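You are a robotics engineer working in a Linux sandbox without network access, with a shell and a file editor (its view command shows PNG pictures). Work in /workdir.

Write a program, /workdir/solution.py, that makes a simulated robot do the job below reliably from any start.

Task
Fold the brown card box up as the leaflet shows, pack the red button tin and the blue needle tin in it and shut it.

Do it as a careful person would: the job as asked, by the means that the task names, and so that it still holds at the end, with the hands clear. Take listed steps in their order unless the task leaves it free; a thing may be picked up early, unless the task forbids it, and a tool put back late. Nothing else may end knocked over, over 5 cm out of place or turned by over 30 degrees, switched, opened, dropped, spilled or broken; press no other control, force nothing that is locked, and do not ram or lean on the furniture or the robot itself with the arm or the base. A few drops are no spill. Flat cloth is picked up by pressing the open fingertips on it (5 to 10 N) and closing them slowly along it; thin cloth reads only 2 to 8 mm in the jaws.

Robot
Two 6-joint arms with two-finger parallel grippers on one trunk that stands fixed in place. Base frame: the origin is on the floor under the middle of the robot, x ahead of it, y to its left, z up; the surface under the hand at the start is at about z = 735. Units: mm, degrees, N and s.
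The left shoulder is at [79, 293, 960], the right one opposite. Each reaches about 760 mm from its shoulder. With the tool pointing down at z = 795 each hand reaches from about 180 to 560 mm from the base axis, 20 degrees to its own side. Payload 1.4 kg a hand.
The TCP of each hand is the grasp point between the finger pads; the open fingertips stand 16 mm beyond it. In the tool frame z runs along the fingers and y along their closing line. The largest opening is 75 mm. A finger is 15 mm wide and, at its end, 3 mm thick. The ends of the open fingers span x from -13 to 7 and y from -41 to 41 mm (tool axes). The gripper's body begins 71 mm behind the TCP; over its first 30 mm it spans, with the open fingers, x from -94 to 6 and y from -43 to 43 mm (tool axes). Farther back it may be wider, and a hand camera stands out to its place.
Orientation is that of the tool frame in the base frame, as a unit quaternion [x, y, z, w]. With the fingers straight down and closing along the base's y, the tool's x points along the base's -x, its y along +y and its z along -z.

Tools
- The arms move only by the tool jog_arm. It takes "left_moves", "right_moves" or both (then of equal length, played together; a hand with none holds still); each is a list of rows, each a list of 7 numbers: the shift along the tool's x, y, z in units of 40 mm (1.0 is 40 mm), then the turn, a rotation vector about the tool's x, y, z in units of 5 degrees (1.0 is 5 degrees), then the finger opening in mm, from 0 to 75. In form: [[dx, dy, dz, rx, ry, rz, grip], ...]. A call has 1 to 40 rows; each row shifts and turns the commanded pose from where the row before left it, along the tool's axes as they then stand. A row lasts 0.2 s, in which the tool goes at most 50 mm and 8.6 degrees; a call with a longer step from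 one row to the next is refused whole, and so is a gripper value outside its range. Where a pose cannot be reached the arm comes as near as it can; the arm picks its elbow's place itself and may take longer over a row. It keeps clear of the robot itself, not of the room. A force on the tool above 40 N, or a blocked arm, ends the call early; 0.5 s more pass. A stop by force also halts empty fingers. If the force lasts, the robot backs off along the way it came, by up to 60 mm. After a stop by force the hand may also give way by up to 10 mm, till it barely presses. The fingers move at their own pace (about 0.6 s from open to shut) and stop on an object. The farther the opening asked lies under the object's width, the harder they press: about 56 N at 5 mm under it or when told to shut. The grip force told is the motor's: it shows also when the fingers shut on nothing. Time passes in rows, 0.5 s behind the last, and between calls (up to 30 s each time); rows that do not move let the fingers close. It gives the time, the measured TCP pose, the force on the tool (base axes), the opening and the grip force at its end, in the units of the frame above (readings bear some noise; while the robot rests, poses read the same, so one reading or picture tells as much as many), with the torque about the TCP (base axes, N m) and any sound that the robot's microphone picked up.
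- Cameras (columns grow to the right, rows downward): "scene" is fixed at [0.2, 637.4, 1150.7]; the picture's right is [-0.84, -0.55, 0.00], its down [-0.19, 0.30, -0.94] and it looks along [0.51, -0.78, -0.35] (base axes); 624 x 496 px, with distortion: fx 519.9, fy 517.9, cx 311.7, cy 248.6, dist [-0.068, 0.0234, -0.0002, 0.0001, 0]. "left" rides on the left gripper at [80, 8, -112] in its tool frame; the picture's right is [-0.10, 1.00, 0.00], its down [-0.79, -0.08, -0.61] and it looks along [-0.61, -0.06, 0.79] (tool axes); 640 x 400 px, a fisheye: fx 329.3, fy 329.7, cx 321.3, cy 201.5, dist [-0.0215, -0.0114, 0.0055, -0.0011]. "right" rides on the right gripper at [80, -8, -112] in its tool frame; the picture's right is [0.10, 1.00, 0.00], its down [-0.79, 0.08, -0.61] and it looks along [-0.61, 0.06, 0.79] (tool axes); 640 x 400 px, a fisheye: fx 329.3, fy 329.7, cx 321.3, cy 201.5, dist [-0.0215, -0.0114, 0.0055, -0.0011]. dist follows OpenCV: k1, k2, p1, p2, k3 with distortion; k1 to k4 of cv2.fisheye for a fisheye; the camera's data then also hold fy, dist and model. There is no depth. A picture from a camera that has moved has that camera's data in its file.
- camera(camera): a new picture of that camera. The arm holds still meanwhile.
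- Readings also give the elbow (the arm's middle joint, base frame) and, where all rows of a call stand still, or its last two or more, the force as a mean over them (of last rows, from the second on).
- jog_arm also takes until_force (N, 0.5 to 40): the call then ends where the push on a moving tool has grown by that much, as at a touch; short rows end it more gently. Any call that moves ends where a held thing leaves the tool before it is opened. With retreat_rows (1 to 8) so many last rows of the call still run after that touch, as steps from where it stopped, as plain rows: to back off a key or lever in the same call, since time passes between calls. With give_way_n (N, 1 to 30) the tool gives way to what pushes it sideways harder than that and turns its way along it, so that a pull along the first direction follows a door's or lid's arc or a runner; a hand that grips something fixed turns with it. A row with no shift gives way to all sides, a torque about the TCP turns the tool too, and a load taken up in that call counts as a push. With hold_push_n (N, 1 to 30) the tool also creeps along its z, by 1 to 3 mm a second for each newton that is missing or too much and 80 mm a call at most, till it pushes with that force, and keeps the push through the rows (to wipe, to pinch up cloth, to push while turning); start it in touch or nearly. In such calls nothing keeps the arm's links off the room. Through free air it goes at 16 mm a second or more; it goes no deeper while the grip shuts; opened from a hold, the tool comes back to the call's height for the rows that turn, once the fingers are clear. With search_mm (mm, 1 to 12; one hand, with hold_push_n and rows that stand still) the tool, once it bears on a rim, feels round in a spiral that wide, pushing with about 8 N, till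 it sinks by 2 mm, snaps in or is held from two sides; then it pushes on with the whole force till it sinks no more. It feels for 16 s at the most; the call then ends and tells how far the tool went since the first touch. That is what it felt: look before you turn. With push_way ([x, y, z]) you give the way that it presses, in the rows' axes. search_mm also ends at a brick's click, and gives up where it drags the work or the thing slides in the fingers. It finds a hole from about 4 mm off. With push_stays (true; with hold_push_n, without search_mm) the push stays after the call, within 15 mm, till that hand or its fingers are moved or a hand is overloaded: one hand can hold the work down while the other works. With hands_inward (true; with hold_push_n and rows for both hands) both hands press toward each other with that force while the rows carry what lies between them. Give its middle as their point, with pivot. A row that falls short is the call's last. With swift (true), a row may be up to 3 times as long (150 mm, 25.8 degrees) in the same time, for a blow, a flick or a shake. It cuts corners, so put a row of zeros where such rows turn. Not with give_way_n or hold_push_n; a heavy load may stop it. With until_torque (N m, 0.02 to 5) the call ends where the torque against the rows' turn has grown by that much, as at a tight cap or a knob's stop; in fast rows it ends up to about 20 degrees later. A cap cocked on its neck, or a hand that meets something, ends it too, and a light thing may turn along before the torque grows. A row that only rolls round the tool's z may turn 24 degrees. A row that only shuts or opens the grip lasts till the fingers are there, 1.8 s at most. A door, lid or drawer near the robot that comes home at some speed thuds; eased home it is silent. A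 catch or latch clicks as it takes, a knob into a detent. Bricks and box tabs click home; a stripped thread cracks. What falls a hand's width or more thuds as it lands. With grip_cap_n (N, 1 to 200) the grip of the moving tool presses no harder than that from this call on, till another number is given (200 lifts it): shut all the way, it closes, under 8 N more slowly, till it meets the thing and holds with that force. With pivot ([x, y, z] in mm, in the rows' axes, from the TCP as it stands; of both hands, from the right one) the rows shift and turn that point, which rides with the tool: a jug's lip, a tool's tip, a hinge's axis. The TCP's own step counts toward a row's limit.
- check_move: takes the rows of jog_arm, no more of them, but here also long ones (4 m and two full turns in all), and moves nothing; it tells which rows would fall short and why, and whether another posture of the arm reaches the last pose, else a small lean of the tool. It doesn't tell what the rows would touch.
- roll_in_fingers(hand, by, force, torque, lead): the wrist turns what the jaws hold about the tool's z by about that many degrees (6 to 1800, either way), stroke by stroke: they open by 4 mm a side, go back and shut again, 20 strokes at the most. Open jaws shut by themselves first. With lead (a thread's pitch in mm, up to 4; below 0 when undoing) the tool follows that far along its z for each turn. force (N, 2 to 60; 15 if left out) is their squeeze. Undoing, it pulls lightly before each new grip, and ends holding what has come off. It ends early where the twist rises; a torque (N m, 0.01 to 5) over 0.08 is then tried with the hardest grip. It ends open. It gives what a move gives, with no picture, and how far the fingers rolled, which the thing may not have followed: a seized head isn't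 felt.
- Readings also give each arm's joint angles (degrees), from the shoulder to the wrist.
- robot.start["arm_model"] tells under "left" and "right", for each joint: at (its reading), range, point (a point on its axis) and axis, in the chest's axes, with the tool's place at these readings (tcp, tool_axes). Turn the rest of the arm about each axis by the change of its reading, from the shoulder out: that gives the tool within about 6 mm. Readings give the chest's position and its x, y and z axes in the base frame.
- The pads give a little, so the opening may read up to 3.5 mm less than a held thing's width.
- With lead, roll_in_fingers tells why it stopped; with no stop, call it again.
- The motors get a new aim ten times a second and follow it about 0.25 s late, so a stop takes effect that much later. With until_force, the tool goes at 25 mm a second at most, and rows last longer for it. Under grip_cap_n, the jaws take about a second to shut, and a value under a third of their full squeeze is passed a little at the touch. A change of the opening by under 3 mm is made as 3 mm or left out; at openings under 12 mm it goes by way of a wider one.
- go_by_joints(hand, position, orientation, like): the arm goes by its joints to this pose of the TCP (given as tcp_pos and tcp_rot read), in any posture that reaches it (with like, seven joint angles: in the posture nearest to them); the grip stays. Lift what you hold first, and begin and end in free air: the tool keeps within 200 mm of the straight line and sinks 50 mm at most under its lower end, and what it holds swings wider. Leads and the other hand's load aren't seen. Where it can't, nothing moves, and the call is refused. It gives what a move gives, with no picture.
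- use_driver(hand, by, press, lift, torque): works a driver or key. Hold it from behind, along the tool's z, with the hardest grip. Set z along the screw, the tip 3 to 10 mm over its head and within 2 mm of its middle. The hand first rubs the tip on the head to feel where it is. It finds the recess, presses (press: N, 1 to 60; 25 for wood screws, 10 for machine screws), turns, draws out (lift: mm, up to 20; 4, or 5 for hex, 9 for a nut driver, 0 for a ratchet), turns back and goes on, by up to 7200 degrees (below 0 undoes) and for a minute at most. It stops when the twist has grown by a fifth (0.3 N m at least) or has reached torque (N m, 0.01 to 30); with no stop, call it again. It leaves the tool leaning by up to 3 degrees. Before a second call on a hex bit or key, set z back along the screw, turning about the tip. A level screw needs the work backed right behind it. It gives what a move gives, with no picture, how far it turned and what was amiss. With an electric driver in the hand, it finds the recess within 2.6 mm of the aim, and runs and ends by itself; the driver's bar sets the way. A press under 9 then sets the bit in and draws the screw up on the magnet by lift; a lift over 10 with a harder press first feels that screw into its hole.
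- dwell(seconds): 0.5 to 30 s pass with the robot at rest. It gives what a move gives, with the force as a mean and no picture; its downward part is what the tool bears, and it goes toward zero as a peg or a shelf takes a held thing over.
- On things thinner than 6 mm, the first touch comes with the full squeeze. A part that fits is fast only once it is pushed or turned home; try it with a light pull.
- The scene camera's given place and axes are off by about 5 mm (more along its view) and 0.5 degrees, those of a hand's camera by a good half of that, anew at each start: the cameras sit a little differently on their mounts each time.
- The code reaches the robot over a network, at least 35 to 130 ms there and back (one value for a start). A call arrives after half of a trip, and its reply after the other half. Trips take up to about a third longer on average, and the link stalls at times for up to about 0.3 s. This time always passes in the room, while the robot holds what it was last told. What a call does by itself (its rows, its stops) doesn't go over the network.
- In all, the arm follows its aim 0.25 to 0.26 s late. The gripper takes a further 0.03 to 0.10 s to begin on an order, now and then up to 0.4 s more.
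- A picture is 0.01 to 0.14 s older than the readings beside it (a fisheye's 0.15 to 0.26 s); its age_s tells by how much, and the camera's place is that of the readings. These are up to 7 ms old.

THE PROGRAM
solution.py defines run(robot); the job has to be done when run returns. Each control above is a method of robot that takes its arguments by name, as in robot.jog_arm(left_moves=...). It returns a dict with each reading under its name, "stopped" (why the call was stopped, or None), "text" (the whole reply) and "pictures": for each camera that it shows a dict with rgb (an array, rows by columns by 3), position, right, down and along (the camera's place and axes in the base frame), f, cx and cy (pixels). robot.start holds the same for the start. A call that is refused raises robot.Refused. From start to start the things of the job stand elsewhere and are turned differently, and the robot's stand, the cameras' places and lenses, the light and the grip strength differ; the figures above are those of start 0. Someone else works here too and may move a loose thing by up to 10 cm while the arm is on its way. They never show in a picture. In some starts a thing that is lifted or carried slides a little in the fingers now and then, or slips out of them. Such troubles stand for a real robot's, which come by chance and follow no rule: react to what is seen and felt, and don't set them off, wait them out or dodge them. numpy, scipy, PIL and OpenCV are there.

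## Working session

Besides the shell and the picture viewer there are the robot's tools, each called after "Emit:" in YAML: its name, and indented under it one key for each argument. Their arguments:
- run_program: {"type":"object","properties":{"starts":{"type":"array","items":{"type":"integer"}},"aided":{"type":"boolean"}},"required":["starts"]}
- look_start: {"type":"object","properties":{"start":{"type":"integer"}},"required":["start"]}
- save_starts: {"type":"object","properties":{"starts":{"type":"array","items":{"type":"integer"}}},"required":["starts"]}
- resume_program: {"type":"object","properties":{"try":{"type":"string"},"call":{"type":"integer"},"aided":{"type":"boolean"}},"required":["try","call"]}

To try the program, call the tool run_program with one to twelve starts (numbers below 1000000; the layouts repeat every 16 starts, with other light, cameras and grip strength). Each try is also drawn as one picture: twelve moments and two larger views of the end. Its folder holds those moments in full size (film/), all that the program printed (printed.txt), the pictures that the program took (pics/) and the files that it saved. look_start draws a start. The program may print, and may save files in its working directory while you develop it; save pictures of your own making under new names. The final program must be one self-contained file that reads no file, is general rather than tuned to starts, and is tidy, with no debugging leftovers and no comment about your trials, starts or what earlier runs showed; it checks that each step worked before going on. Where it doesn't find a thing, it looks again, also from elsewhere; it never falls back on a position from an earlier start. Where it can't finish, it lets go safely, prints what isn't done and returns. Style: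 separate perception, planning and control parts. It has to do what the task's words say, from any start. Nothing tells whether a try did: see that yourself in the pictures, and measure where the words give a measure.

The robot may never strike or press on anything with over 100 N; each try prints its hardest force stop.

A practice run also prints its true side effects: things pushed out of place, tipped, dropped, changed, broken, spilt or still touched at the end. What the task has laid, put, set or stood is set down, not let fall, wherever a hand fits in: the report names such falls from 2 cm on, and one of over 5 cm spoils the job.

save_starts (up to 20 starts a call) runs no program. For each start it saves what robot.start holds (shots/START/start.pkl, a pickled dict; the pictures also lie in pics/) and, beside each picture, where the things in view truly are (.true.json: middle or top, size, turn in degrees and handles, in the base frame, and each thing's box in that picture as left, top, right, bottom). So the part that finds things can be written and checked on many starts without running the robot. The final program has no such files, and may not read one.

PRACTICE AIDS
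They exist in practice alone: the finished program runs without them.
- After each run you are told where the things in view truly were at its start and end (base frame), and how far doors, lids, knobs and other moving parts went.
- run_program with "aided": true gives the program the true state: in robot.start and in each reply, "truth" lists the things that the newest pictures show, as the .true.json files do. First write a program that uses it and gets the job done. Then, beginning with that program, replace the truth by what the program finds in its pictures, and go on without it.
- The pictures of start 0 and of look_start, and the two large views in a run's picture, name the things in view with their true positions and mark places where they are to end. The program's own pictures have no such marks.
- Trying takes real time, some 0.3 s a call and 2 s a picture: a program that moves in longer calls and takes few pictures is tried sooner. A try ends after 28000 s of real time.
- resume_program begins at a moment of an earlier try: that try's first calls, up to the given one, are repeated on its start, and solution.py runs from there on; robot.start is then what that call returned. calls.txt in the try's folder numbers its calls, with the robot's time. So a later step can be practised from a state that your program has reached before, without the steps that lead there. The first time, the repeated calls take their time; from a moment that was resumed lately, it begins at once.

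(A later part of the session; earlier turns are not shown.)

```bash
cd /workdir && cat dev/a_geom.py dev/b_box.py dev/c_see.py
```

```text
from contextlib import suppress
from functools import partial
from itertools import chain, product

import cv2
import numpy as np
from scipy.optimize import least_squares
from scipy.spatial.transform import Rotation

# ---------------------------------------------------------------------------
# Geometry: poses are 4 x 4 matrices, lengths are mm, angles are degrees.
# ---------------------------------------------------------------------------

HANDS = ("left", "right")
SIGN = {"left": 1, "right": -1}
OTHER = {"left": "right", "right": "left"}
EX, EY, EZ = np.eye(3)


def vec(*values):
    return np.array(values, float)


def unit(v):
    v = np.asarray(v, float)
    return v / np.maximum(np.linalg.norm(v, axis=-1, keepdims=True), 1e-9)


def sin(angle):
    return np.sin(np.radians(angle))


def cos(angle):
    return np.cos(np.radians(angle))


def atan2(y, x):
    return np.degrees(np.arctan2(y, x))


def wrap(angle, period=360.0):
    return (angle + period / 2) % period - period / 2


def turn(rotvec):
    return cv2.Rodrigues(np.radians(np.asarray(rotvec, float)))[0]


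def turn_of(matrix):
    return np.degrees(Rotation.from_matrix(matrix[:3, :3]).as_rotvec())


def pose(place=(0, 0, 0), axes=None):
    result = np.eye(4)
    result[:3, 3] = place
    if axes is not None:
        result[:3, :3] = axes
    return result


def inverse(frame):
    return pose(-frame[:3, :3].T @ frame[:3, 3], frame[:3, :3].T)


def apply(frame, points):
    return np.asarray(points, float) @ frame[:3, :3].T + frame[:3, 3]


def about(point, rotvec):
    """The motion that turns about a line through the point."""
    axes = turn(rotvec)
    return pose(point - axes @ point, axes)


def gap(a, b):
    """Shift and turn that lead from pose a to pose b, in the outer axes."""
    return b[:3, 3] - a[:3, 3], turn_of(b[:3, :3] @ a[:3, :3].T)


def far_apart(a, b, distance, angle):
    return (np.linalg.norm(gap(a, b), axis=1) > (distance, angle)).any()


def blend(a, b, share):
    shift, rotvec = gap(a, b)
    return pose(a[:3, 3] + share * shift, turn(share * rotvec) @ a[:3, :3])


# ---------------------------------------------------------------------------
# Model of the arms
# ---------------------------------------------------------------------------

ARM_ROOT = {hand: vec(60, 300 * SIGN[hand], 960) for hand in HANDS}
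SHOULDER_OUT, UPPER_ARM, FOREARM, FOREARM_BEND, WRIST_LINK = 20.0, 264.0, 252.24, 13.76, 74.0
WRIST_TO_TCP = vec(44, 0, 166.3)
JOINT_LOW = vec(-148, -88, 2, -88, 2, -118)
JOINT_HIGH = vec(173, 118, 175, 88, 178, 118)
JOINT_STIFFNESS = np.radians(1000 * vec(380, 450, 450, 14, 13, 13))  # N mm a degree


def arm_chain(hand, q):
    """Tool pose, and a point on and the direction of each joint's axis."""
    s = SIGN[hand]
    out = vec(cos(q[0]), -s * sin(q[0]), 0)
    across = vec(-out[1], out[0], 0)

    def ray(elevation):
        return cos(elevation) * out + sin(elevation) * EZ

    shoulder = ARM_ROOT[hand] + SHOULDER_OUT * out
    elbow = shoulder + UPPER_ARM * ray(90 - q[1])
    knuckle = elbow + FOREARM * ray(90 - q[1] - q[2] + FOREARM_BEND)
    pitch = 90 - q[1] - q[2] - q[3]
    link, normal = ray(pitch), ray(pitch + 90)
    wrist = knuckle + WRIST_LINK * link
    axes = np.column_stack([-normal, across, link])
    axes = axes @ turn(-s * (q[4] - 90) * EX) @ turn(-s * q[5] * EZ)
    points = np.array([ARM_ROOT[hand], shoulder, elbow, knuckle, wrist, wrist])
    directions = np.array([-s * EZ, across, across, across, s * normal, -s * axes[:, 2]])
    return pose(wrist + axes @ WRIST_TO_TCP, axes), points, directions


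def tool_pose(hand, q):
    return arm_chain(hand, q)[0]


def joints_for(hand, tool):
    """Elbow-up joint angles for a tool pose; the elbow's is negative beyond reach."""
    s = SIGN[hand]
    axes = tool[:3, :3]
    wrist = tool[:3, 3] - axes @ WRIST_TO_TCP - ARM_ROOT[hand]
    heading = atan2(wrist[1], wrist[0])
    out = vec(cos(heading), sin(heading), 0)
    across = vec(-out[1], out[0], 0)
    pitch = wrap(atan2(axes[2, 2], axes[:, 2] @ out) + 60) - 60
    link = cos(pitch) * out + sin(pitch) * EZ
    normal = -sin(pitch) * out + cos(pitch) * EZ
    reach = wrist - WRIST_LINK * link - SHOULDER_OUT * out
    span = np.linalg.norm(reach)
    cosine = (span**2 - UPPER_ARM**2 - FOREARM**2) / (2 * UPPER_ARM * FOREARM)
    bend = np.degrees(np.arccos(np.clip(cosine, -1, 1)))
    lift = atan2(reach[2], reach @ out) + atan2(FOREARM * sin(bend), UPPER_ARM + FOREARM * cos(bend))
    sway = -np.degrees(np.arcsin(np.clip(axes[:, 2] @ across, -1, 1)))
    rest = (np.column_stack([-normal, across, link]) @ turn(sway * EX)).T @ axes
    q = vec(-s * heading, 90 - lift, bend + FOREARM_BEND, lift - bend - FOREARM_BEND - pitch,
            90 - s * sway, -s * atan2(rest[1, 0], rest[0, 0]))
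    if cosine > 1:
        q[2] = UPPER_ARM + FOREARM - span
    return q


def joint_margin(hand, tool):
    """Degrees left to the nearest joint limit or to the stretched elbow."""
    q = joints_for(hand, tool)
    return min((q - JOINT_LOW).min(), (JOINT_HIGH - q).min(), (q[2] - FOREARM_BEND - 10) / 2)


def joint_strain(hand, tool, point, force):
    """How far the joints must be ordered beyond their place to exert a force at a point."""
    _, points, directions = arm_chain(hand, joints_for(hand, tool))
    return np.cross(directions, point - points) @ force / JOINT_STIFFNESS


# ---------------------------------------------------------------------------
# Model of the box. Its frame lies in the middle of the floor panel, with x
# toward the lid, y toward the left side and z up.
# ---------------------------------------------------------------------------

TABLE_Z = 735.0
CARD = 3.0
HALF = 76.5
WALL = 49.0
TABS = 2
EAR_X = 73.2
LID_X = HALF + WALL
FLAP_X = 268.5
WING_Y = 71.4
TOP_X, INNER_X = -125.7, -132.7


class Panel:
    """A flat piece of the blank; its first edge is the crease to its parent."""

    def __init__(self, parent, outline):
        self.parent = parent
        self.outline = np.array(outline, float)
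        corners = np.pad(self.outline, ((0, 0), (0, 1)))
        self.rim = np.linspace(corners, np.roll(corners, -1, 0), 5, axis=1).reshape(-1, 3)
        a, b = self.outline[:2]
        self.pivot = np.append((a + b) / 2, 0)
        self.outward = np.append(unit([b[1] - a[1], a[0] - b[0]]), 0)
        if self.outward[:2] @ (self.outline.mean(0) - a) < 0:
            self.outward *= -1
        self.axis = np.cross(self.outward, EZ)


def make_panels():
    def both_halves(half):
        return [(half[0][0], -half[0][1])] + half + [(x, -y) for x, y in half[:0:-1]]

    panels = {
        "floor": Panel(None, both_halves([(-HALF, HALF), (HALF, HALF)])),
        "front": Panel("floor", both_halves([(-HALF, 76.0), (TOP_X, 76.0)])),
        "top": Panel("front", both_halves([(TOP_X, 73.5), (INNER_X, 73.5)])),
        "inner": Panel("top", both_halves([(INNER_X, 73.5), (-177.8, 70.5), (-177.8, 59), (-180.7, 56.5),
                                           (-180.7, 25), (-177.8, 22.5)])),
        "back": Panel("floor", both_halves([(HALF, 76.0), (LID_X, 76.0)])),
        "lid": Panel("back", both_halves([(LID_X, WING_Y), (FLAP_X, WING_Y)])),
        "flap": Panel("lid", both_halves([(FLAP_X, 67), (306, 55)])),
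    }
    for hand, s in SIGN.items():
        outlines = {
            "side": ("floor", [(-EAR_X, HALF), (EAR_X, HALF), (EAR_X, 125.5), (-EAR_X, 125.5)]),
            "front ear": (hand + " side", [(-EAR_X, 79.3), (-EAR_X, 123.5), (-112, 123.5), (-132, 113.4),
                                           (-132, 79.3)]),
            "back ear": (hand + " side", [(EAR_X, 79.3), (EAR_X, 123.5), (109, 123.5), (127.5, 113.6),
                                          (127.5, 79.3)]),
            "wing": ("lid", [(131, WING_Y), (259.5, WING_Y), (243.5, 112.4), (175, 112.4), (155, 101.8), (141, 91),
                             (133, 80)]),
        }
        for name, (parent, outline) in outlines.items():
            panels[f"{hand} {name}"] = Panel(parent, [(x, s * y) for x, y in outline])
    return panels


PANELS = make_panels()
LOCKED = {"front": 90, "top": 85, "inner": 95,
          **{f"{hand} {name}": 90 for hand in HANDS for name in ("side", "front ear")}}


def curl(folds):
    """How far the front wall's inner half has been rolled over."""
    return folds["top"] + folds["inner"]


def is_locked(folds):
    """The rolled-over front wall holds the front ears and the sides."""
    return folds["front"] > 76 and curl(folds) > 140


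def is_shut(folds, gape):
    return folds["back"] > 80 and folds["back"] + folds["lid"] > 180 - gape


def panel_frames(folds):
    """For each panel, the motion from its flat place to its folded place."""
    frames = {"floor": np.eye(4)}
    for name, panel in PANELS.items():
        if panel.parent:
            frames[name] = frames[panel.parent] @ about(panel.pivot, folds.get(name, 0.0) * panel.axis)
    return frames


def panel_solids(folds):
    """The corners of each panel's two faces."""
    return [apply(frame, [(x, y, z) for z in (-CARD / 2, CARD / 2) for x, y in PANELS[name].outline])
            for name, frame in panel_frames(folds).items()]


class Tin:
    """A tin's shape, about the middle of its bottom; the jaws take it across its y axis."""

    def __init__(self, outline, height, turns):
        self.solid = vec(*[(x, y, z) for z in (0, height) for x, y in outline])
        self.width, self.height = 2 * self.solid[:, 1].max(), height
        self.radius = np.linalg.norm(outline, axis=1).max()
        self.turns = turns  # the turns about the upright that leave it the same


TINS = {"blue": Tin([(40, 22), (-40, 22), (-40, -22), (40, -22)], 18, (0, 180)),
        "red": Tin([(27 * cos(a), 27 * sin(a)) for a in range(0, 360, 15)], 19, range(0, 360, 15))}


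# ---------------------------------------------------------------------------
# Perception
# ---------------------------------------------------------------------------


class View:
    """A picture with its lens, and the camera's pose as the robot reads it."""

    def __init__(self, picture):
        self.rgb = np.asarray(picture["rgb"])
        self.smooth = cv2.blur(self.rgb, (3, 3))
        self.fisheye = picture.get("model") == "fisheye"
        self.dist = np.append(picture.get("dist", []), np.zeros(5))[:5]
        self.focal = vec(picture["f"], picture.get("fy", picture["f"]))
        self.centre = vec(picture["cx"], picture["cy"])
        axes = np.column_stack([picture["right"], picture["down"], picture["along"]])
        self.read_pose = pose(picture["position"], Rotation.from_matrix(axes).as_matrix())

    def project(self, camera, points):
        """Pixels of points, for a camera pose given in the points' frame."""
        p = (np.asarray(points, float) - camera[:3, 3]) @ camera[:3, :3]
        k = self.dist
        radius = np.maximum(np.hypot(p[..., 0], p[..., 1]), 1e-9)
        angle = np.minimum(np.arctan2(radius, p[..., 2]), 1.5)
        if self.fisheye:
            a2 = angle * angle
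            size = angle * (1 + a2 * (k[0] + a2 * (k[1] + a2 * (k[2] + a2 * k[3]))))
        else:
            a2 = np.tan(angle) ** 2
            size = np.tan(angle) * (1 + a2 * (k[0] + a2 * (k[1] + a2 * k[4])))
            size = np.where(angle > 0.9, 9.0, size)
        return self.centre + self.focal * p[..., :2] * (size / radius)[..., None]


CAMERA_MOUNT = {
    "left": pose((81.7, 9.2, -110.8), Rotation.from_matrix(
        [[-0.0959, -0.7866, -0.6099], [0.9954, -0.0758, -0.0587], [0, -0.6128, 0.7903]]).as_matrix()),
    "right": pose((79.9, -9.3, -110.9), Rotation.from_matrix(
        [[0.0993, -0.7866, -0.6094], [0.9951, 0.0787, 0.0605], [0, -0.6124, 0.7905]]).as_matrix()),
}


def hand_solids(opening):
    """Corner points of convex solids that cover the gripper, in tool axes."""
    finger = vec((4, 0, 16), (-5, 0, 16), (4, 3, 16), (-5, 3, 16), (7, 0, -62), (-62, 0, -62),
                 (7, 32, -62), (-40, 32, -62))
    solids = [(finger + opening / 2 * EY) * (1, s, 1) for s in (1, -1)]
    reach = max(43, opening / 2 + 32)
    solids.append(vec(*[(x, y, z) for x in (7, -94) for y in (-reach, reach) for z in (-62, -75)]))
    solids.append(vec(*[(x, y, z) for x in (7, -94) for y in (-45, 45) for z in (-75, -230)]))
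    return solids


class EdgeMarks:
    """Points along the cut edges and the creases of the blank."""

    def __init__(self, spacing=5.0):
        rows = []
        for index, (name, panel) in enumerate(PANELS.items()):
            corners = panel.outline
            area = cv2.contourArea(corners.astype(np.float32), True)
            edges = [(a, b, np.sign(area), k == 0) for k, (a, b) in enumerate(zip(corners, np.roll(corners, -1, 0)))]
            if name == "floor":
                edges = []
                for s in (1, -1):
                    slot = vec((-71.7, 20.5), (-67, 20.5), (-67, 60), (-71.7, 60)) * (1, s)
                    edges += [(a, b, -s, False) for a, b in zip(slot, np.roll(slot, -1, 0))]
            children = [child for child in PANELS.values() if child.parent == name]
            for a, b, side, crease in edges:
                along = unit(b - a)
                count = max(1, round(np.linalg.norm(b - a) / spacing))
                for share in (np.arange(count) + 0.5) / count:
                    point = np.append(a + share * (b - a), 0)
                    if not any(abs((point - c.pivot) @ c.outward) < 0.1 for c in children):
                        rows.append([index, crease, *point, *along, 0, side * along[1], -side * along[0], 0])
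        rows = np.array(rows)
        self.panel, self.crease = rows[:, 0].astype(int), rows[:, 1] > 0
        self.point, self.along, self.outward = rows[:, 2:5], rows[:, 5:8], rows[:, 8:11]


MARKS = EdgeMarks()


def stacked_frames(folds):
    return np.array(list(panel_frames(folds).values()))


def carry(frames, points, shift=1.0):
    return np.einsum("nij,nj->ni", frames[:, :3, :3], points) + shift * frames[:, :3, 3]


def hidden_by_card(frames, eye, points, margin=2.0):
    """Which points lie behind some panel, seen from the eye."""
    hidden = np.zeros(len(points), bool)
    for frame, panel in zip(frames, PANELS.values()):
        a, b = apply(inverse(frame), eye), apply(inverse(frame), points)
        crosses = (a[2] * b[:, 2] < 0) & (np.abs(b[:, 2]) > 0.3)
        hit = a + (b - a) * (a[2] / np.where(crosses, a[2] - b[:, 2], 1))[:, None]
        low, high = panel.outline.min(0) - margin, panel.outline.max(0) + margin
        hidden |= crosses & (hit[:, :2] > low).all(1) & (hit[:, :2] < high).all(1)
    return hidden


def sample(image, pixels):
    flat = np.asarray(pixels, np.float32).reshape(len(pixels), -1, 2)
    values = cv2.remap(image, flat[..., 0], flat[..., 1], cv2.INTER_LINEAR)
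    return values.reshape(np.shape(pixels)[:-1] + image.shape[2:])


def tint(rgb):
    """Two log ratios of the colour channels, free of brightness."""
    logs = np.log(np.asarray(rgb, np.float32).clip(0) + 4)
    return np.stack([logs[..., 0] - logs[..., 1], logs[..., 1] - logs[..., 2]], -1)


def clear_mask(view, solids, grow=5):
    """Ones where the picture shows the room; the solids are in the camera's frame."""
    height, width = view.rgb.shape[:2]
    blocked = np.ones((height, width), np.uint8)
    blocked[1:-1, 1:-1] = 0
    if view.fisheye:
        rows, columns = np.indices(blocked.shape)
        blocked[np.hypot(columns - view.centre[0], rows - view.centre[1]) > view.focal[0]] = 1
    for solid in solids:
        between = np.linspace(solid[:, None], solid[None], 5).reshape(-1, 3)
        between = between[between[:, 2] > 0.3 * np.linalg.norm(between, axis=1)]
        if len(between) > 2:
            pixels = view.project(np.eye(4), between).astype(np.int32)
            cv2.fillConvexPoly(blocked, cv2.convexHull(pixels), 1)
    return 1.0 - cv2.dilate(blocked, np.ones((2 * grow + 1,) * 2, np.uint8)).astype(np.float32)


def table_tint(view):
    """The tint of the table, which is the greenest wide area in front of the robot."""
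    pixels = view.project(view.pose, np.mgrid[250:650:10, -400:400:10, :1].reshape(3, -1).T + TABLE_Z * EZ)
    colours = sample(view.smooth, pixels)
    tints = tint(colours[(sample(view.clear, pixels) > 0.99) & (colours.max(1) > 45)])
    return np.median(tints[tints[:, 0] < np.percentile(tints[:, 0], 20) + 0.05], 0)


def evidence(view, stuff):
    """For each pixel 1 if its colour speaks for the stuff, -1 if against it, else 0."""
    red, yellow = np.moveaxis(tint(view.smooth) - view.table_tint, -1, 0)
    lit = view.smooth.max(2) > 40
    table = (np.abs(red) < 0.06) & (np.abs(yellow) < 0.11)
    if stuff == "table":
        return view.clear * (2 * (lit & table).astype(np.float32) - 1)
    if stuff == "card":
        card = (red > 0.15) & (red < 0.65) & (np.abs(yellow - 0.85 * red) < 0.16)
        return view.clear * lit * (card.astype(np.float32) - table)
    paint = (red > 0.35) & (red - yellow > 0.3) if stuff == "red" else (red < 0.03) & (yellow < -0.22)
    paint = cv2.morphologyEx((lit & paint).astype(np.uint8), cv2.MORPH_CLOSE, np.ones((5, 5), np.uint8))
    for patch in cv2.findContours(paint, cv2.RETR_EXTERNAL, cv2.CHAIN_APPROX_SIMPLE)[0]:
        cv2.fillConvexPoly(paint, cv2.convexHull(patch), 1)
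    return view.clear * (2 * paint.astype(np.float32) - 1)


def search_outline(views, stuff, solids, guess, reach, turns, cell):
    """Shifts and turns convex solids about a guessed pose till their outline fits the stuff in the views.

    Returns the pose and the fit, which is 1 for each view that agrees in full.
    """
    half = int(1.2 * max(np.linalg.norm(solid, axis=1).max() + 30 for solid in solids) / cell)
    steps = cell * np.arange(-half - reach // cell, half + reach // cell + 1)
    ground = guess[:3, 3] + np.stack(np.meshgrid(steps, steps, [0]), -1)[:, :, 0]
    maps = [sample(evidence(view, stuff), view.project(view.pose, ground)) for view in views]
    best = (guess, -np.inf)
    for angle in turns:
        axes = turn(angle * EZ) @ guess[:3, :3]
        total = 0
        for view, seen in zip(views, maps):
            eye = view.pose[:3, 3] - guess[:3, 3]
            inside = np.zeros((2 * half + 1,) * 2, np.float32)
            for solid in solids:
                rays = solid @ axes.T - eye
                shadow = (eye + rays * eye[2] / np.maximum(-rays[:, 2:], 10))[:, :2] / cell + half
                cv2.fillConvexPoly(inside, cv2.convexHull(np.int32(16 * shadow)), 1, shift=4)
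            ring = cv2.dilate(inside, np.ones((half // 8 * 2 + 1,) * 2, np.uint8)) - inside
            total = total + cv2.matchTemplate(seen, inside / inside.sum() - ring / ring.sum(), cv2.TM_CCORR) / 2
        _, fit, _, (column, row) = cv2.minMaxLoc(total)
        if fit > best[1]:
            best = (pose(ground[row + half, column + half], axes), fit)
    return best


def silhouette(view, camera, folds):
    """Ones where the picture should show card, for a camera pose in the box's frame."""
    mask = np.zeros(view.clear.shape, np.float32)
    for frame, panel in zip(stacked_frames(folds), PANELS.values()):
        cv2.fillPoly(mask, [np.int32(16 * view.project(camera, apply(frame, panel.rim)))], 1, shift=4)
    return mask


def aim_by_silhouette(view, camera, reach=50):
    """Turns the camera till the flat blank's silhouette lies on the card in the picture."""
    seen = np.pad(evidence(view, "card"), reach)
    shift = vec(*cv2.minMaxLoc(cv2.matchTemplate(seen, silhouette(view, camera, {}), cv2.TM_CCORR))[3]) - reach
    return camera @ pose(axes=turn(np.degrees(vec(shift[1], -shift[0], 0) / view.focal[0])))


class EdgeSearch:
    """Scores, across each visible edge of the model, where the picture shows that edge."""

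    def __init__(self, view, camera, folds, reach):
        self.view = view
        frames = stacked_frames(folds)
        own = frames[MARKS.panel]
        eye = camera[:3, 3]
        sight = unit(eye - carry(own, MARKS.point))
        facing = (own[:, :3, 2] * sight).sum(1)
        flat = MARKS.point + np.outer(np.sign(facing), EZ) * CARD / 2
        bent = np.array([abs(folds.get(name, 0.0)) for name in PANELS])[MARKS.panel]
        inset = np.where(facing > 0, CARD / 2 * np.tan(np.radians(np.minimum(bent, 120)) / 2), 0)
        flat -= MARKS.outward * (MARKS.crease * inset)[:, None]
        points = carry(own, flat)
        outward = carry(own, MARKS.outward, 0)
        pixel = view.project(camera, points)
        along = unit(view.project(camera, points + carry(own, MARKS.along, 0)) - pixel)
        normal = along[:, ::-1] * (1, -1)
        scale = ((view.project(camera, points + outward) - pixel) * normal).sum(1)
        normal *= np.sign(scale)[:, None]
        far_face = view.project(camera, carry(own, flat * (1, 1, -1)))
        band = np.maximum(((far_face - pixel) * normal).sum(1), 0) * ~MARKS.crease
        keep = (np.abs(facing) > 0.15) & (~MARKS.crease | (bent > 35)) & (sample(view.clear, pixel) > 0.99)
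        keep &= ~hidden_by_card(frames, eye, points) & (MARKS.crease | ~self.in_slit(frames, points + 4 * outward, own))
        self.panel, self.flat, self.crease = MARKS.panel[keep], flat[keep], MARKS.crease[keep]
        self.pixel, self.normal = pixel[keep], normal[keep]
        self.offsets = np.arange(-reach, reach + 1.0)
        self.score = np.zeros((keep.sum(), len(self.offsets)))
        if keep.any():
            self.score = self.scores(along[keep], np.minimum(band[keep], 12), reach)
        self.place = self.peaks()

    @staticmethod
    def in_slit(frames, beyond, own):
        """Edges that have a panel lying flush right beside them."""
        flush = np.zeros(len(beyond), bool)
        for frame, panel in zip(frames, PANELS.values()):
            p = apply(inverse(frame), beyond)
            hull = panel.outline
            inside = (p[:, :2] > hull.min(0)).all(1) & (p[:, :2] < hull.max(0)).all(1) & (np.abs(p[:, 2]) < 4)
            other = np.array([q is not panel for q in PANELS.values()])[MARKS.panel]
            flush |= inside & other & (np.abs(own[:, :3, 2] @ frame[:3, 2]) > 0.95)
        return flush

    def scores(self, along, band, reach):
        """Fits card face, dark cut face and background to the colours at each offset."""
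        window = np.arange(-5.0, 18.0)
        steps = np.arange(-reach + window[0], reach + window[-1] + 1)
        line = self.pixel[:, None] + steps[None, :, None] * self.normal[:, None]
        image = self.view.rgb.astype(np.float32)
        colours = np.mean([sample(image, line + k * along[:, None]) for k in (-2, 0, 2)], 0)
        strips = np.lib.stride_tricks.sliding_window_view(colours, len(window), 1)
        face = np.tile(1 / (1 + np.exp(2.2 * window)), (len(band), 1))
        beyond = 1 / (1 + np.exp(2.2 * (band[:, None] - window)))
        weight = (window <= band[:, None] + 5) * np.minimum(1, 3 / np.maximum(band, 1e-3)[:, None] + face + beyond)
        weight /= weight.sum(1, keepdims=True)
        basis = np.stack([face + 0.25 * (1 - face - beyond), beyond], 2)
        weighted = basis * weight[..., None]
        solver = weighted @ np.linalg.inv(basis.transpose(0, 2, 1) @ weighted)
        fitted = strips @ solver[:, None]
        mean = strips @ weight[:, None, :, None]
        misfit = strips - fitted @ basis.transpose(0, 2, 1)[:, None]
        contrast = vec((1, 1, 1), (6, -6, 0), (0, 3, -3)) / 3

        def power(values):
            return (((contrast @ values) ** 2).sum(2) * weight[:, None]).sum(2)

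        gain = np.maximum(power(strips - mean) - 1.5 * power(misfit), 0)
        strength = np.sqrt(gain) / (mean[..., 0].mean(2) + 10)
        red, yellow = np.moveaxis(tint(fitted[..., 0]) - self.view.table_tint, -1, 0)
        off_colour = ((red - red.clip(0.24, 0.42)) / 0.09) ** 2 + ((yellow - 0.85 * red) / 0.2) ** 2
        clear = sample(self.view.clear, self.pixel[:, None] + self.offsets[None, :, None] * self.normal[:, None])
        self.trust = np.exp(-0.5 * np.maximum(off_colour - 1, 0)) * clear
        return strength

    def peaks(self):
        """Keeps the local maxima of the scores and returns their places to a fraction of a pixel."""
        s = self.score
        if not len(s):
            return s
        before, after = np.roll(s, 1, 1), np.roll(s, -1, 1)
        peak = (s > before) & (s >= after)
        peak[:, [0, -1]] = False
        place = self.offsets + 0.5 * (after - before) / np.maximum(2 * s - before - after, 1e-6) * peak
        self.score = peak * self.trust * s**2 / (s**2 + 0.07**2) * (s > 0.025)
        return place

    def predict(self, camera, frames):
        pixels = self.view.project(camera, carry(frames[self.panel], self.flat))
        return ((pixels - self.pixel) * self.normal).sum(1)

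    def match(self, predicted, blur):
        """The likely offset of each edge near the predicted one, and how sure it is."""
        likely = self.score * np.exp(-0.5 * ((self.place - predicted[:, None]) / blur) ** 2)
        total = likely.sum(1)
        return (likely * self.place).sum(1) / (total + 1e-12), total / (total + 0.25)


def fit_edges(views, scene_for, spread, blurs, start=None):
    """Fits parameters to the edges in some views.

    scene_for(parameters) gives the cameras' poses in the box's frame and the
    folds. The prior is zero with the given spread, the search narrows through
    the blurs (pixels). Returns the parameters, the information that the
    pictures give on them, and each view's search with the sureness of its edges.
    """
    spread = np.asarray(spread, float)
    prior = np.diag(spread**-2) if spread.ndim == 1 else np.linalg.inv(spread)
    x = np.zeros(len(prior)) if start is None else np.array(start, float)

    def predict(parameters):
        cameras, folds = scene_for(parameters)
        frames = stacked_frames(folds)
        return [s.predict(camera, frames) for s, camera in zip(searches, cameras)]

    for blur in blurs:
        cameras, folds = scene_for(x)
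        searches = [EdgeSearch(v, camera, folds, int(3 * blur) + 3) for v, camera in zip(views, cameras)]
        origin, here = x.copy(), predict(x)
        slopes = [np.array(s).T for s in zip(*[[(b - a) / 0.05 for a, b in zip(here, predict(x + 0.05 * d))]
                                               for d in np.eye(len(x))])]
        for _ in range(6):
            information, pull = np.zeros_like(prior), -prior @ x
            for search, base, slope in zip(searches, here, slopes):
                predicted = base + slope @ (x - origin)
                found, search.sure = search.match(predicted, blur)
                search.miss = found - predicted
                weight = search.sure * np.where(search.crease, 0.2, 1) / (1 + 0.4 * blur) ** 2
                information += slope.T @ (slope * weight[:, None])
                pull += slope.T @ (weight * search.miss)
            x = x + np.linalg.solve(information + prior, pull)
    return x, information, searches


def nudge(six):
    return pose(six[:3], turn(six[3:6]))
```

```bash
cd /workdir && cat dev/d_cal.py dev/f_ctl.py dev/z_run.py
```

```text
TIP_MARKS = vec((6.5, -39.3, 16), (6.5, 39.3, 16))


def find_fingertips(hand, views):
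    """Pixels of the open fingers' tips, from views with different backgrounds."""
    view, mount = views[0], CAMERA_MOUNT[hand]
    grey = np.mean([v.rgb.mean(2) / v.rgb[100:250, 180:460].mean() for v in views], 0).astype(np.float32)
    grey = cv2.GaussianBlur(grey, (0, 0), 0.8)
    slope = np.dstack([cv2.Sobel(grey, cv2.CV_32F, 1, 0), cv2.Sobel(grey, cv2.CV_32F, 0, 1)])
    shifts = np.mgrid[-22:22.1:0.25, -22:22.1:0.25].reshape(2, -1).T
    found = []
    for mark, s in zip(TIP_MARKS, (-1, 1)):
        rim = vec((6.5, 42.8, 2), (6.5, 40.6, 16), (6.5, 37.9, 16), (-2, 37.7, 16)) * (1, s, 1)
        corners = view.project(mount, rim)
        total = 0
        for a, b in zip(corners, corners[1:]):
            normal = unit(b - a)[::-1] * (-s, s)
            line = np.linspace(a, b, 10)[1:-1]
            total = total + np.sqrt(np.maximum(sample(slope, line[:, None] + shifts) @ normal, 0)).mean(0)
        found.append(view.project(mount, mark) + shifts[np.argmax(total)])
    return np.array(found)


class ArmModel:
    """What an arm's readings leave out: its joints' zero errors and its camera's seat."""

    def __init__(self, hand, errors=np.zeros(12)):
        self.hand = hand
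        self.errors = errors
        self.mount = nudge(errors[6:]) @ CAMERA_MOUNT[hand]

    def true_pose(self, read):
        return tool_pose(self.hand, joints_for(self.hand, read) + self.errors[:6])

    def read_pose(self, true, strain=0.0):
        return tool_pose(self.hand, joints_for(self.hand, true) - self.errors[:6] + strain)


def table_pose(x, y, z, yaw):
    return pose((x, y, z), turn(yaw * EZ))


def yaw_of(frame):
    return atan2(frame[1, 0], frame[0, 0])


def sight_blank(view, box):
    """A list with the sighting of the flat blank in a hand's view, if it is there."""
    mount = CAMERA_MOUNT[view.name]
    tool = aim_by_silhouette(view, inverse(box) @ view.pose) @ inverse(mount)
    x, information, (search,) = fit_edges([view], lambda p: ([tool @ nudge(p) @ mount], {}),
                                          [15, 15, 15, 4, 4, 4], [14, 8, 4, 2, 1])
    if (search.sure > 0.4).sum() < 0.75 * max(len(search.sure), 60):
        return []
    return [(view.name, view.read_tool, tool @ nudge(x), information)]


def calibrate(sightings, fingertips, box):
    """Arm models and the box's pose that explain the sightings of the flat blank, and the misfit.

    A sighting is (hand, read tool pose, tool pose in the box's frame for the
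    nominal camera seat, information on the latter).
    """
    spread = np.r_[np.tile([1.5, 1, 1.5, 3, 3, 3, 2.5, 2.5, 2.5, 0.3, 0.3, 0.3], 2), 30, 30, 10, 10]
    noise = np.diag([0.7, 0.7, 0.7, 0.2, 0.2, 0.2]) ** 2
    scales = [np.linalg.cholesky(np.linalg.inv(np.linalg.inv(s[3] + 1e-4 * np.eye(6)) + noise)).T
              for s in sightings]

    def unpack(x):
        return {h: ArmModel(h, x[12 * k:12 * k + 12]) for k, h in enumerate(HANDS)}, box @ table_pose(*x[24:])

    def misses(x):
        arms, frame = unpack(x)
        out = [x / spread]
        for (hand, read, seen, _), scale in zip(sightings, scales):
            arm = arms[hand]
            error = inverse(frame @ seen) @ arm.true_pose(read) @ nudge(arm.errors[6:])
            out.append(scale @ np.r_[error[:3, 3], turn_of(error)])
        for hand, (view, pixels) in fingertips.items():
            out.append((view.project(arms[hand].mount, TIP_MARKS) - pixels).ravel() / 0.3)
        return np.concatenate(out)

    fit = least_squares(misses, np.zeros(len(spread)), loss="soft_l1", f_scale=2, x_scale=spread, ftol=1e-4)
    return (*unpack(fit.x), np.sqrt(np.mean(fit.fun**2)))



def fit_box(views, box, folds, blurs):
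    """Refines the box's pose and its folds. Also gives the cameras' poses in its frame and the share of edges found."""
    fast = LOCKED if is_locked(folds) else {}
    folds = {**folds, **fast}
    bent = [name for name in folds if folds[name] and name not in fast]
    first = 3 + 6 * len(views)

    def unpack(p):
        return box @ table_pose(p[0], p[1], 0, p[2]), {**folds, **{n: folds[n] + d for n, d in zip(bent, p[first:])}}

    def scene_for(p):
        frame, angles = unpack(p)
        return [inverse(frame) @ view.pose @ nudge(p[3 + 6 * k:]) for k, view in enumerate(views)], angles

    spread = [15, 15, 5] + [3, 3, 3, 0.5, 0.5, 0.5] * len(views) + [4] * len(bent)
    p, _, searches = fit_edges(views, scene_for, spread, blurs)
    return (*unpack(p), scene_for(p)[0], (np.concatenate([search.sure for search in searches]) > 0.4).mean())


def scan_folds(views, cameras, folds, guesses):
    """The folds that fit the views best: from the best guess on, each of its panels is tried at all angles."""
    cards = [evidence(view, "card") for view in views]

    def agreement(trial):
        total = 0.0
        for view, camera, card in zip(views, cameras, cards):
            search = EdgeSearch(view, camera, trial, 5)
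            total += (search.match(np.zeros(len(search.score)), 1.5)[1] - 0.3).sum()
            total += (silhouette(view, camera, trial) * card).sum() / 50
        return total

    best = max(({**folds, **guess} for guess in guesses), key=agreement)
    for name in guesses[0]:
        angles = range(-90 if "ear" in name else 0, 130, 3)
        best = max(({**best, name: angle} for angle in (best[name], *angles)),
                   key=lambda trial: agreement(trial) - min(2, abs(trial[name] - best[name]) / 10))
    return best


def read_box(views, box, folds, guesses):
    """The box's pose, its folds and the share of its edges that was found, given guesses at what has changed."""
    readings = []
    for guess in guesses:
        solids = panel_solids({**folds, **guess})
        rough, _ = search_outline(views, "card", solids, box, 160, range(-40, 41, 5), 4)
        rough, _ = search_outline(views, "card", solids, rough, 40, range(-6, 7, 2), 4)
        for start in (box, rough) if far_apart(rough, box, 7, 3) else (box,):
            frame, _, cameras, _ = fit_box(views, start, {**folds, **guess}, [8, 4, 2])
            frame, angles, _, share = fit_box(views, frame, scan_folds(views, cameras, folds, guesses), [4, 2, 1])
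            readings.append((frame, angles, share))
    return max(readings, key=lambda reading: reading[2])


def find_tin(views, name, near, reach):
    """A tin's pose near a place, and how well the views bear it out."""
    tin = TINS[name]
    turns = 360 / len(tin.turns)
    rough, _ = search_outline(views, name, [tin.solid], pose(near), reach, np.arange(0, turns, 15), 3)
    return search_outline(views, name, [tin.solid], rough, 12, range(-14, 15, 2), 1)


def find_tins(views, height):
    """The poses of those tins that the views show."""
    found = {name: find_tin(views, name, (420, 0, height), 480) for name in TINS}
    return {name: place for name, (place, fit) in found.items() if fit > 0.6}


class TableMap:
    """How far each place lies inside the bare table (negative outside of it)."""

    CELL = 5
    PLACES = np.moveaxis(np.mgrid[0:1000:CELL, -700:700:CELL], 0, -1).astype(float)

    def __init__(self, views, height, loose):
        self.height = height
        ground = np.pad(self.PLACES, ((0, 0), (0, 0), (0, 1)), constant_values=height)
        votes = sum(sample(evidence(view, "table"), view.project(view.pose, ground)) for view in views)
        bare = (votes > 0) | (self.distance_to(loose) < 15)
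        bare = cv2.morphologyEx(bare.astype(np.uint8), cv2.MORPH_CLOSE, np.ones((5, 5), np.uint8))
        self.depth = self.distances(bare) - self.distances(1 - bare)

    def distances(self, mask):
        return self.CELL * cv2.distanceTransform(mask, cv2.DIST_L2, 5)

    def cells(self, points):
        return ((np.asarray(points)[..., :2] - self.PLACES[0, 0]) / self.CELL)[..., ::-1]

    def distance_to(self, solids):
        free = np.ones(self.PLACES.shape[:2], np.uint8)
        for solid in solids:
            cv2.fillConvexPoly(free, cv2.convexHull(np.int32(16 * self.cells(solid))), 0, shift=4)
        return self.distances(free)

    def at(self, chart, points):
        return sample(chart, self.cells(points))

    def room(self, points):
        return self.at(self.depth, points)


# ---------------------------------------------------------------------------
# Control
# ---------------------------------------------------------------------------

ROW_TIME = 0.2


class Trouble(Exception):
    """A step of the job did not go as planned."""


class LostHold(Trouble):
    """What the jaws held has left them, or has given way."""


class Unfinished(Exception):
    """A step of the job cannot be done."""


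class Arms:
    """Moves both hands along paths of steps in the base frame."""

    def __init__(self, robot):
        self.robot = robot
        self.reading = robot.start
        self.models = {hand: ArmModel(hand) for hand in HANDS}
        self.ordered = {hand: self.read(hand) for hand in HANDS}
        self.cut_short = set()
        self.table_tints = {}
        self.clicks = 0
        self.sag = {hand: np.zeros(3) for hand in HANDS}
        self.step = {hand: Step(self.read(hand), 75) for hand in HANDS}

    def read(self, hand):
        axes = Rotation.from_quat(self.reading[hand + "_tcp_rot"]).as_matrix()
        return pose(self.reading[hand + "_tcp_pos"], axes)

    def tool(self, hand):
        return self.models[hand].true_pose(self.read(hand))

    def opening(self, hand):
        return self.reading[hand + "_gripper_width"]

    def force(self, hand):
        return vec(*self.reading[hand + "_force"])

    def lag(self, hand):
        """How far the fingertip is from its step; the arm is stiffer upward, so heights count double."""
        step = self.step[hand]
        return np.linalg.norm((apply(self.tool(hand), step.point) - step.tip) * (1, 1, 2))

    def order_for(self, hand, step):
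        strain = joint_strain(hand, step.tool, apply(step.tool, step.point), step.force)
        return pose(self.sag[hand]) @ self.models[hand].read_pose(step.tool, strain)

    def learn_sag(self, hand):
        """Notes how far a hand in free air has come to rest from where it was ordered."""
        self.sag[hand] += 0.4 * (np.clip(gap(self.read(hand), self.ordered[hand])[0], -12, 12) - self.sag[hand])

    def leeway(self, hand, step):
        """Degrees that a step leaves to the joints' limits."""
        return min(joint_margin(hand, self.order_for(hand, step)), joint_margin(hand, step.tool) + 2)

    def follow(self, paths, speed=150.0, **options):
        """Plays a list of steps for each hand, side by side."""
        orders = {hand: [(self.ordered[hand], self.step[hand].grip)] for hand in paths}
        for k in range(max(len(path) for path in paths.values())):
            legs = {}
            for hand, path in paths.items():
                step = self.step[hand] = path[min(k, len(path) - 1)]
                legs[hand] = (*orders[hand][-1], self.order_for(hand, step), step.grip)
            sizes = [np.linalg.norm(gap(a, b), axis=1) / (speed * ROW_TIME, 8) for a, _, b, _ in legs.values()]
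            count = max(1, int(np.ceil(np.max(sizes))))
            for hand, (a, grip, b, new_grip) in legs.items():
                orders[hand] += [(blend(a, b, t), grip + t * (new_grip - grip)) for t in np.arange(1, count + 1) / count]
        for first in range(1, len(orders[hand]), 40):
            self.send({hand: orders[hand][first:first + 40] for hand in paths}, options)

    def rows(self, orders):
        """The rows that lead each hand through its orders (pose, opening)."""
        moves = {}
        for hand, path in orders.items():
            poses = [self.ordered[hand]] + [target for target, _ in path]
            steps = [inverse(a) @ b for a, b in zip(poses, poses[1:])]
            moves[hand + "_moves"] = [np.r_[step[:3, 3] / 40, turn_of(step) / 5, np.clip(grip, 0, 75)].tolist()
                                      for step, (_, grip) in zip(steps, path)]
        return moves

    def can_follow(self, paths):
        """Whether the robot would take lists of steps, of one length for both hands, in full."""
        orders = {hand: [(self.order_for(hand, step), step.grip) for step in path[::1 + len(path) // 41]]
                  for hand, path in paths.items()}
        with suppress(self.robot.Refused):
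            return "fall short" not in self.robot.check_move(**self.rows(orders))["text"]
        return True

    def send(self, orders, options):
        self.note(self.robot.jog_arm(**self.rows(orders), **options))
        self.ordered.update({hand: path[-1][0] for hand, path in orders.items()})
        why = self.reading["stopped"] or ("out of reach" in self.reading["text"] and "out of reach")
        if why:
            for hand in orders:
                self.ordered[hand], self.step[hand] = self.read(hand), Step(self.tool(hand), self.step[hand].grip)
                self.cut_short.add(hand)
            raise (LostHold if "left the tool" in why else Trouble)(f"a move fell short ({why})")

    def back_off(self, height):
        """Opens both hands a little and draws them back and up to a height, the higher one first."""
        for hand in sorted(HANDS, key=lambda name: -self.step[name].tip[2]):
            step = self.step[hand].but(grip=min(75, self.opening(hand) + 14))
            backs = [step.but((aside * SIGN[hand] * EY - back * step.tool[:3, 2]) * (step.tip[2] < height))
                     for back, aside in ((40, 0), (0, 0), (15, 20))]
            path = choose(([step] * 3 + [back, back.above(height)] for back in backs), len, 0,
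                          lambda steps: self.can_follow({hand: steps}))
            for part in (path[:-1], path[-1:]):
                with suppress(Trouble):
                    self.follow({hand: part}, 70)
        self.renew_orders()

    def renew_orders(self):
        """After a move that was cut short, tells the robot from which pose the next rows are to go on."""
        for hand in sorted(self.cut_short):
            tool = self.read(hand)
            with suppress(self.robot.Refused):
                self.note(self.robot.go_by_joints(hand=hand, position=tool[:3, 3].tolist(),
                                                  orientation=Rotation.from_matrix(tool[:3, :3]).as_quat().tolist()))
                self.ordered[hand] = tool
                self.cut_short.remove(hand)

    def note(self, reading):
        self.reading = reading
        self.clicks += sum(line.count("click") for line in reading["text"].splitlines() if line.startswith("heard"))

    def wait(self, seconds):
        self.note(self.robot.dwell(seconds=seconds))

    def view(self, camera):
        """A new picture, with the parts that the grippers hide marked."""
        view = View(self.robot.camera(camera=camera)["pictures"][camera])
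        view.name = camera
        view.pose = view.read_pose
        if camera in HANDS:
            view.read_tool = self.read(camera)
            view.pose = self.tool(camera) @ self.models[camera].mount
        solids = [apply(inverse(view.pose) @ self.tool(hand), solid)
                  for hand in HANDS for solid in hand_solids(self.opening(hand))]
        view.clear = clear_mask(view, solids)
        if camera not in self.table_tints:
            self.table_tints[camera] = table_tint(view)
        view.table_tint = self.table_tints[camera]
        return view


def survey(arms, shift):
    """Finds the flat blank and calibrates both arms on it. Returns its pose, those of the tins and a map of the table."""
    def go(targets):
        arms.follow({hand: by_joints(hand, arms.step[hand], step) + [step] * 2 for hand, step in targets.items()}, 220)

    go({hand: step.but(shift) for hand, step in PARKED.items()})
    views = [arms.view(camera) for camera in ("scene", *HANDS)]
    middle = table_pose(420, 0, TABLE_Z + CARD / 2, 0)
    box, _ = search_outline(views, "card", panel_solids({}), middle, 300, range(0, 360, 5), 6)
    sightings, tips = [], {}
    for hand in HANDS:
        for step in survey_steps(hand, pose(shift / 2) @ box):
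            go({**PARKED, hand: step})
            views.append(arms.view(hand))
            sightings += sight_blank(views[-1], box)
        own = [view for view in views if view.name == hand]
        tips[hand] = own[0], find_fingertips(hand, own)
        if sum(sighting[0] == hand for sighting in sightings) < max(2, len(own) - 2):
            raise Trouble("the blank is not where it seemed to be")
    models, box, misfit = calibrate(sightings, tips, box)
    if misfit > 1.8:
        raise Trouble("the views of the blank disagree")
    arms.models = models
    for view in views[1:]:
        view.pose = models[view.name].true_pose(view.read_tool) @ models[view.name].mount
    height = box[2, 3] - CARD / 2
    tins = find_tins(views, height)
    if len(tins) < len(TINS):
        raise Trouble("a tin is not to be seen")
    loose = [apply(box, solid) for solid in panel_solids({})] + [apply(tins[n], 1.3 * TINS[n].solid) for n in TINS]
    return box, tins, TableMap(views, height, loose)




def set_up(arms):
    """Surveys the table; if that fails, it is done again from other places."""
    for shift in LOOKOUT_SHIFTS:
        try:
            return Job(arms, *survey(arms, shift))
        except Trouble as trouble:
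            print(f"finding the box and the tins: {trouble}")
            arms.back_off(TABLE_Z + 90)
    raise Unfinished("finding the box and the tins")


def run(robot):
    arms = Arms(robot)
    try:
        for stage in set_up(arms).stages():
            stage()
    except (Unfinished, robot.Refused) as reason:
        print(f"The box is not packed and shut. Not done: {reason}, and all that comes after it.")
        with suppress(robot.Refused):
            arms.back_off(TABLE_Z + 90)
    else:
        print("The box is folded up, packed and shut.")
```

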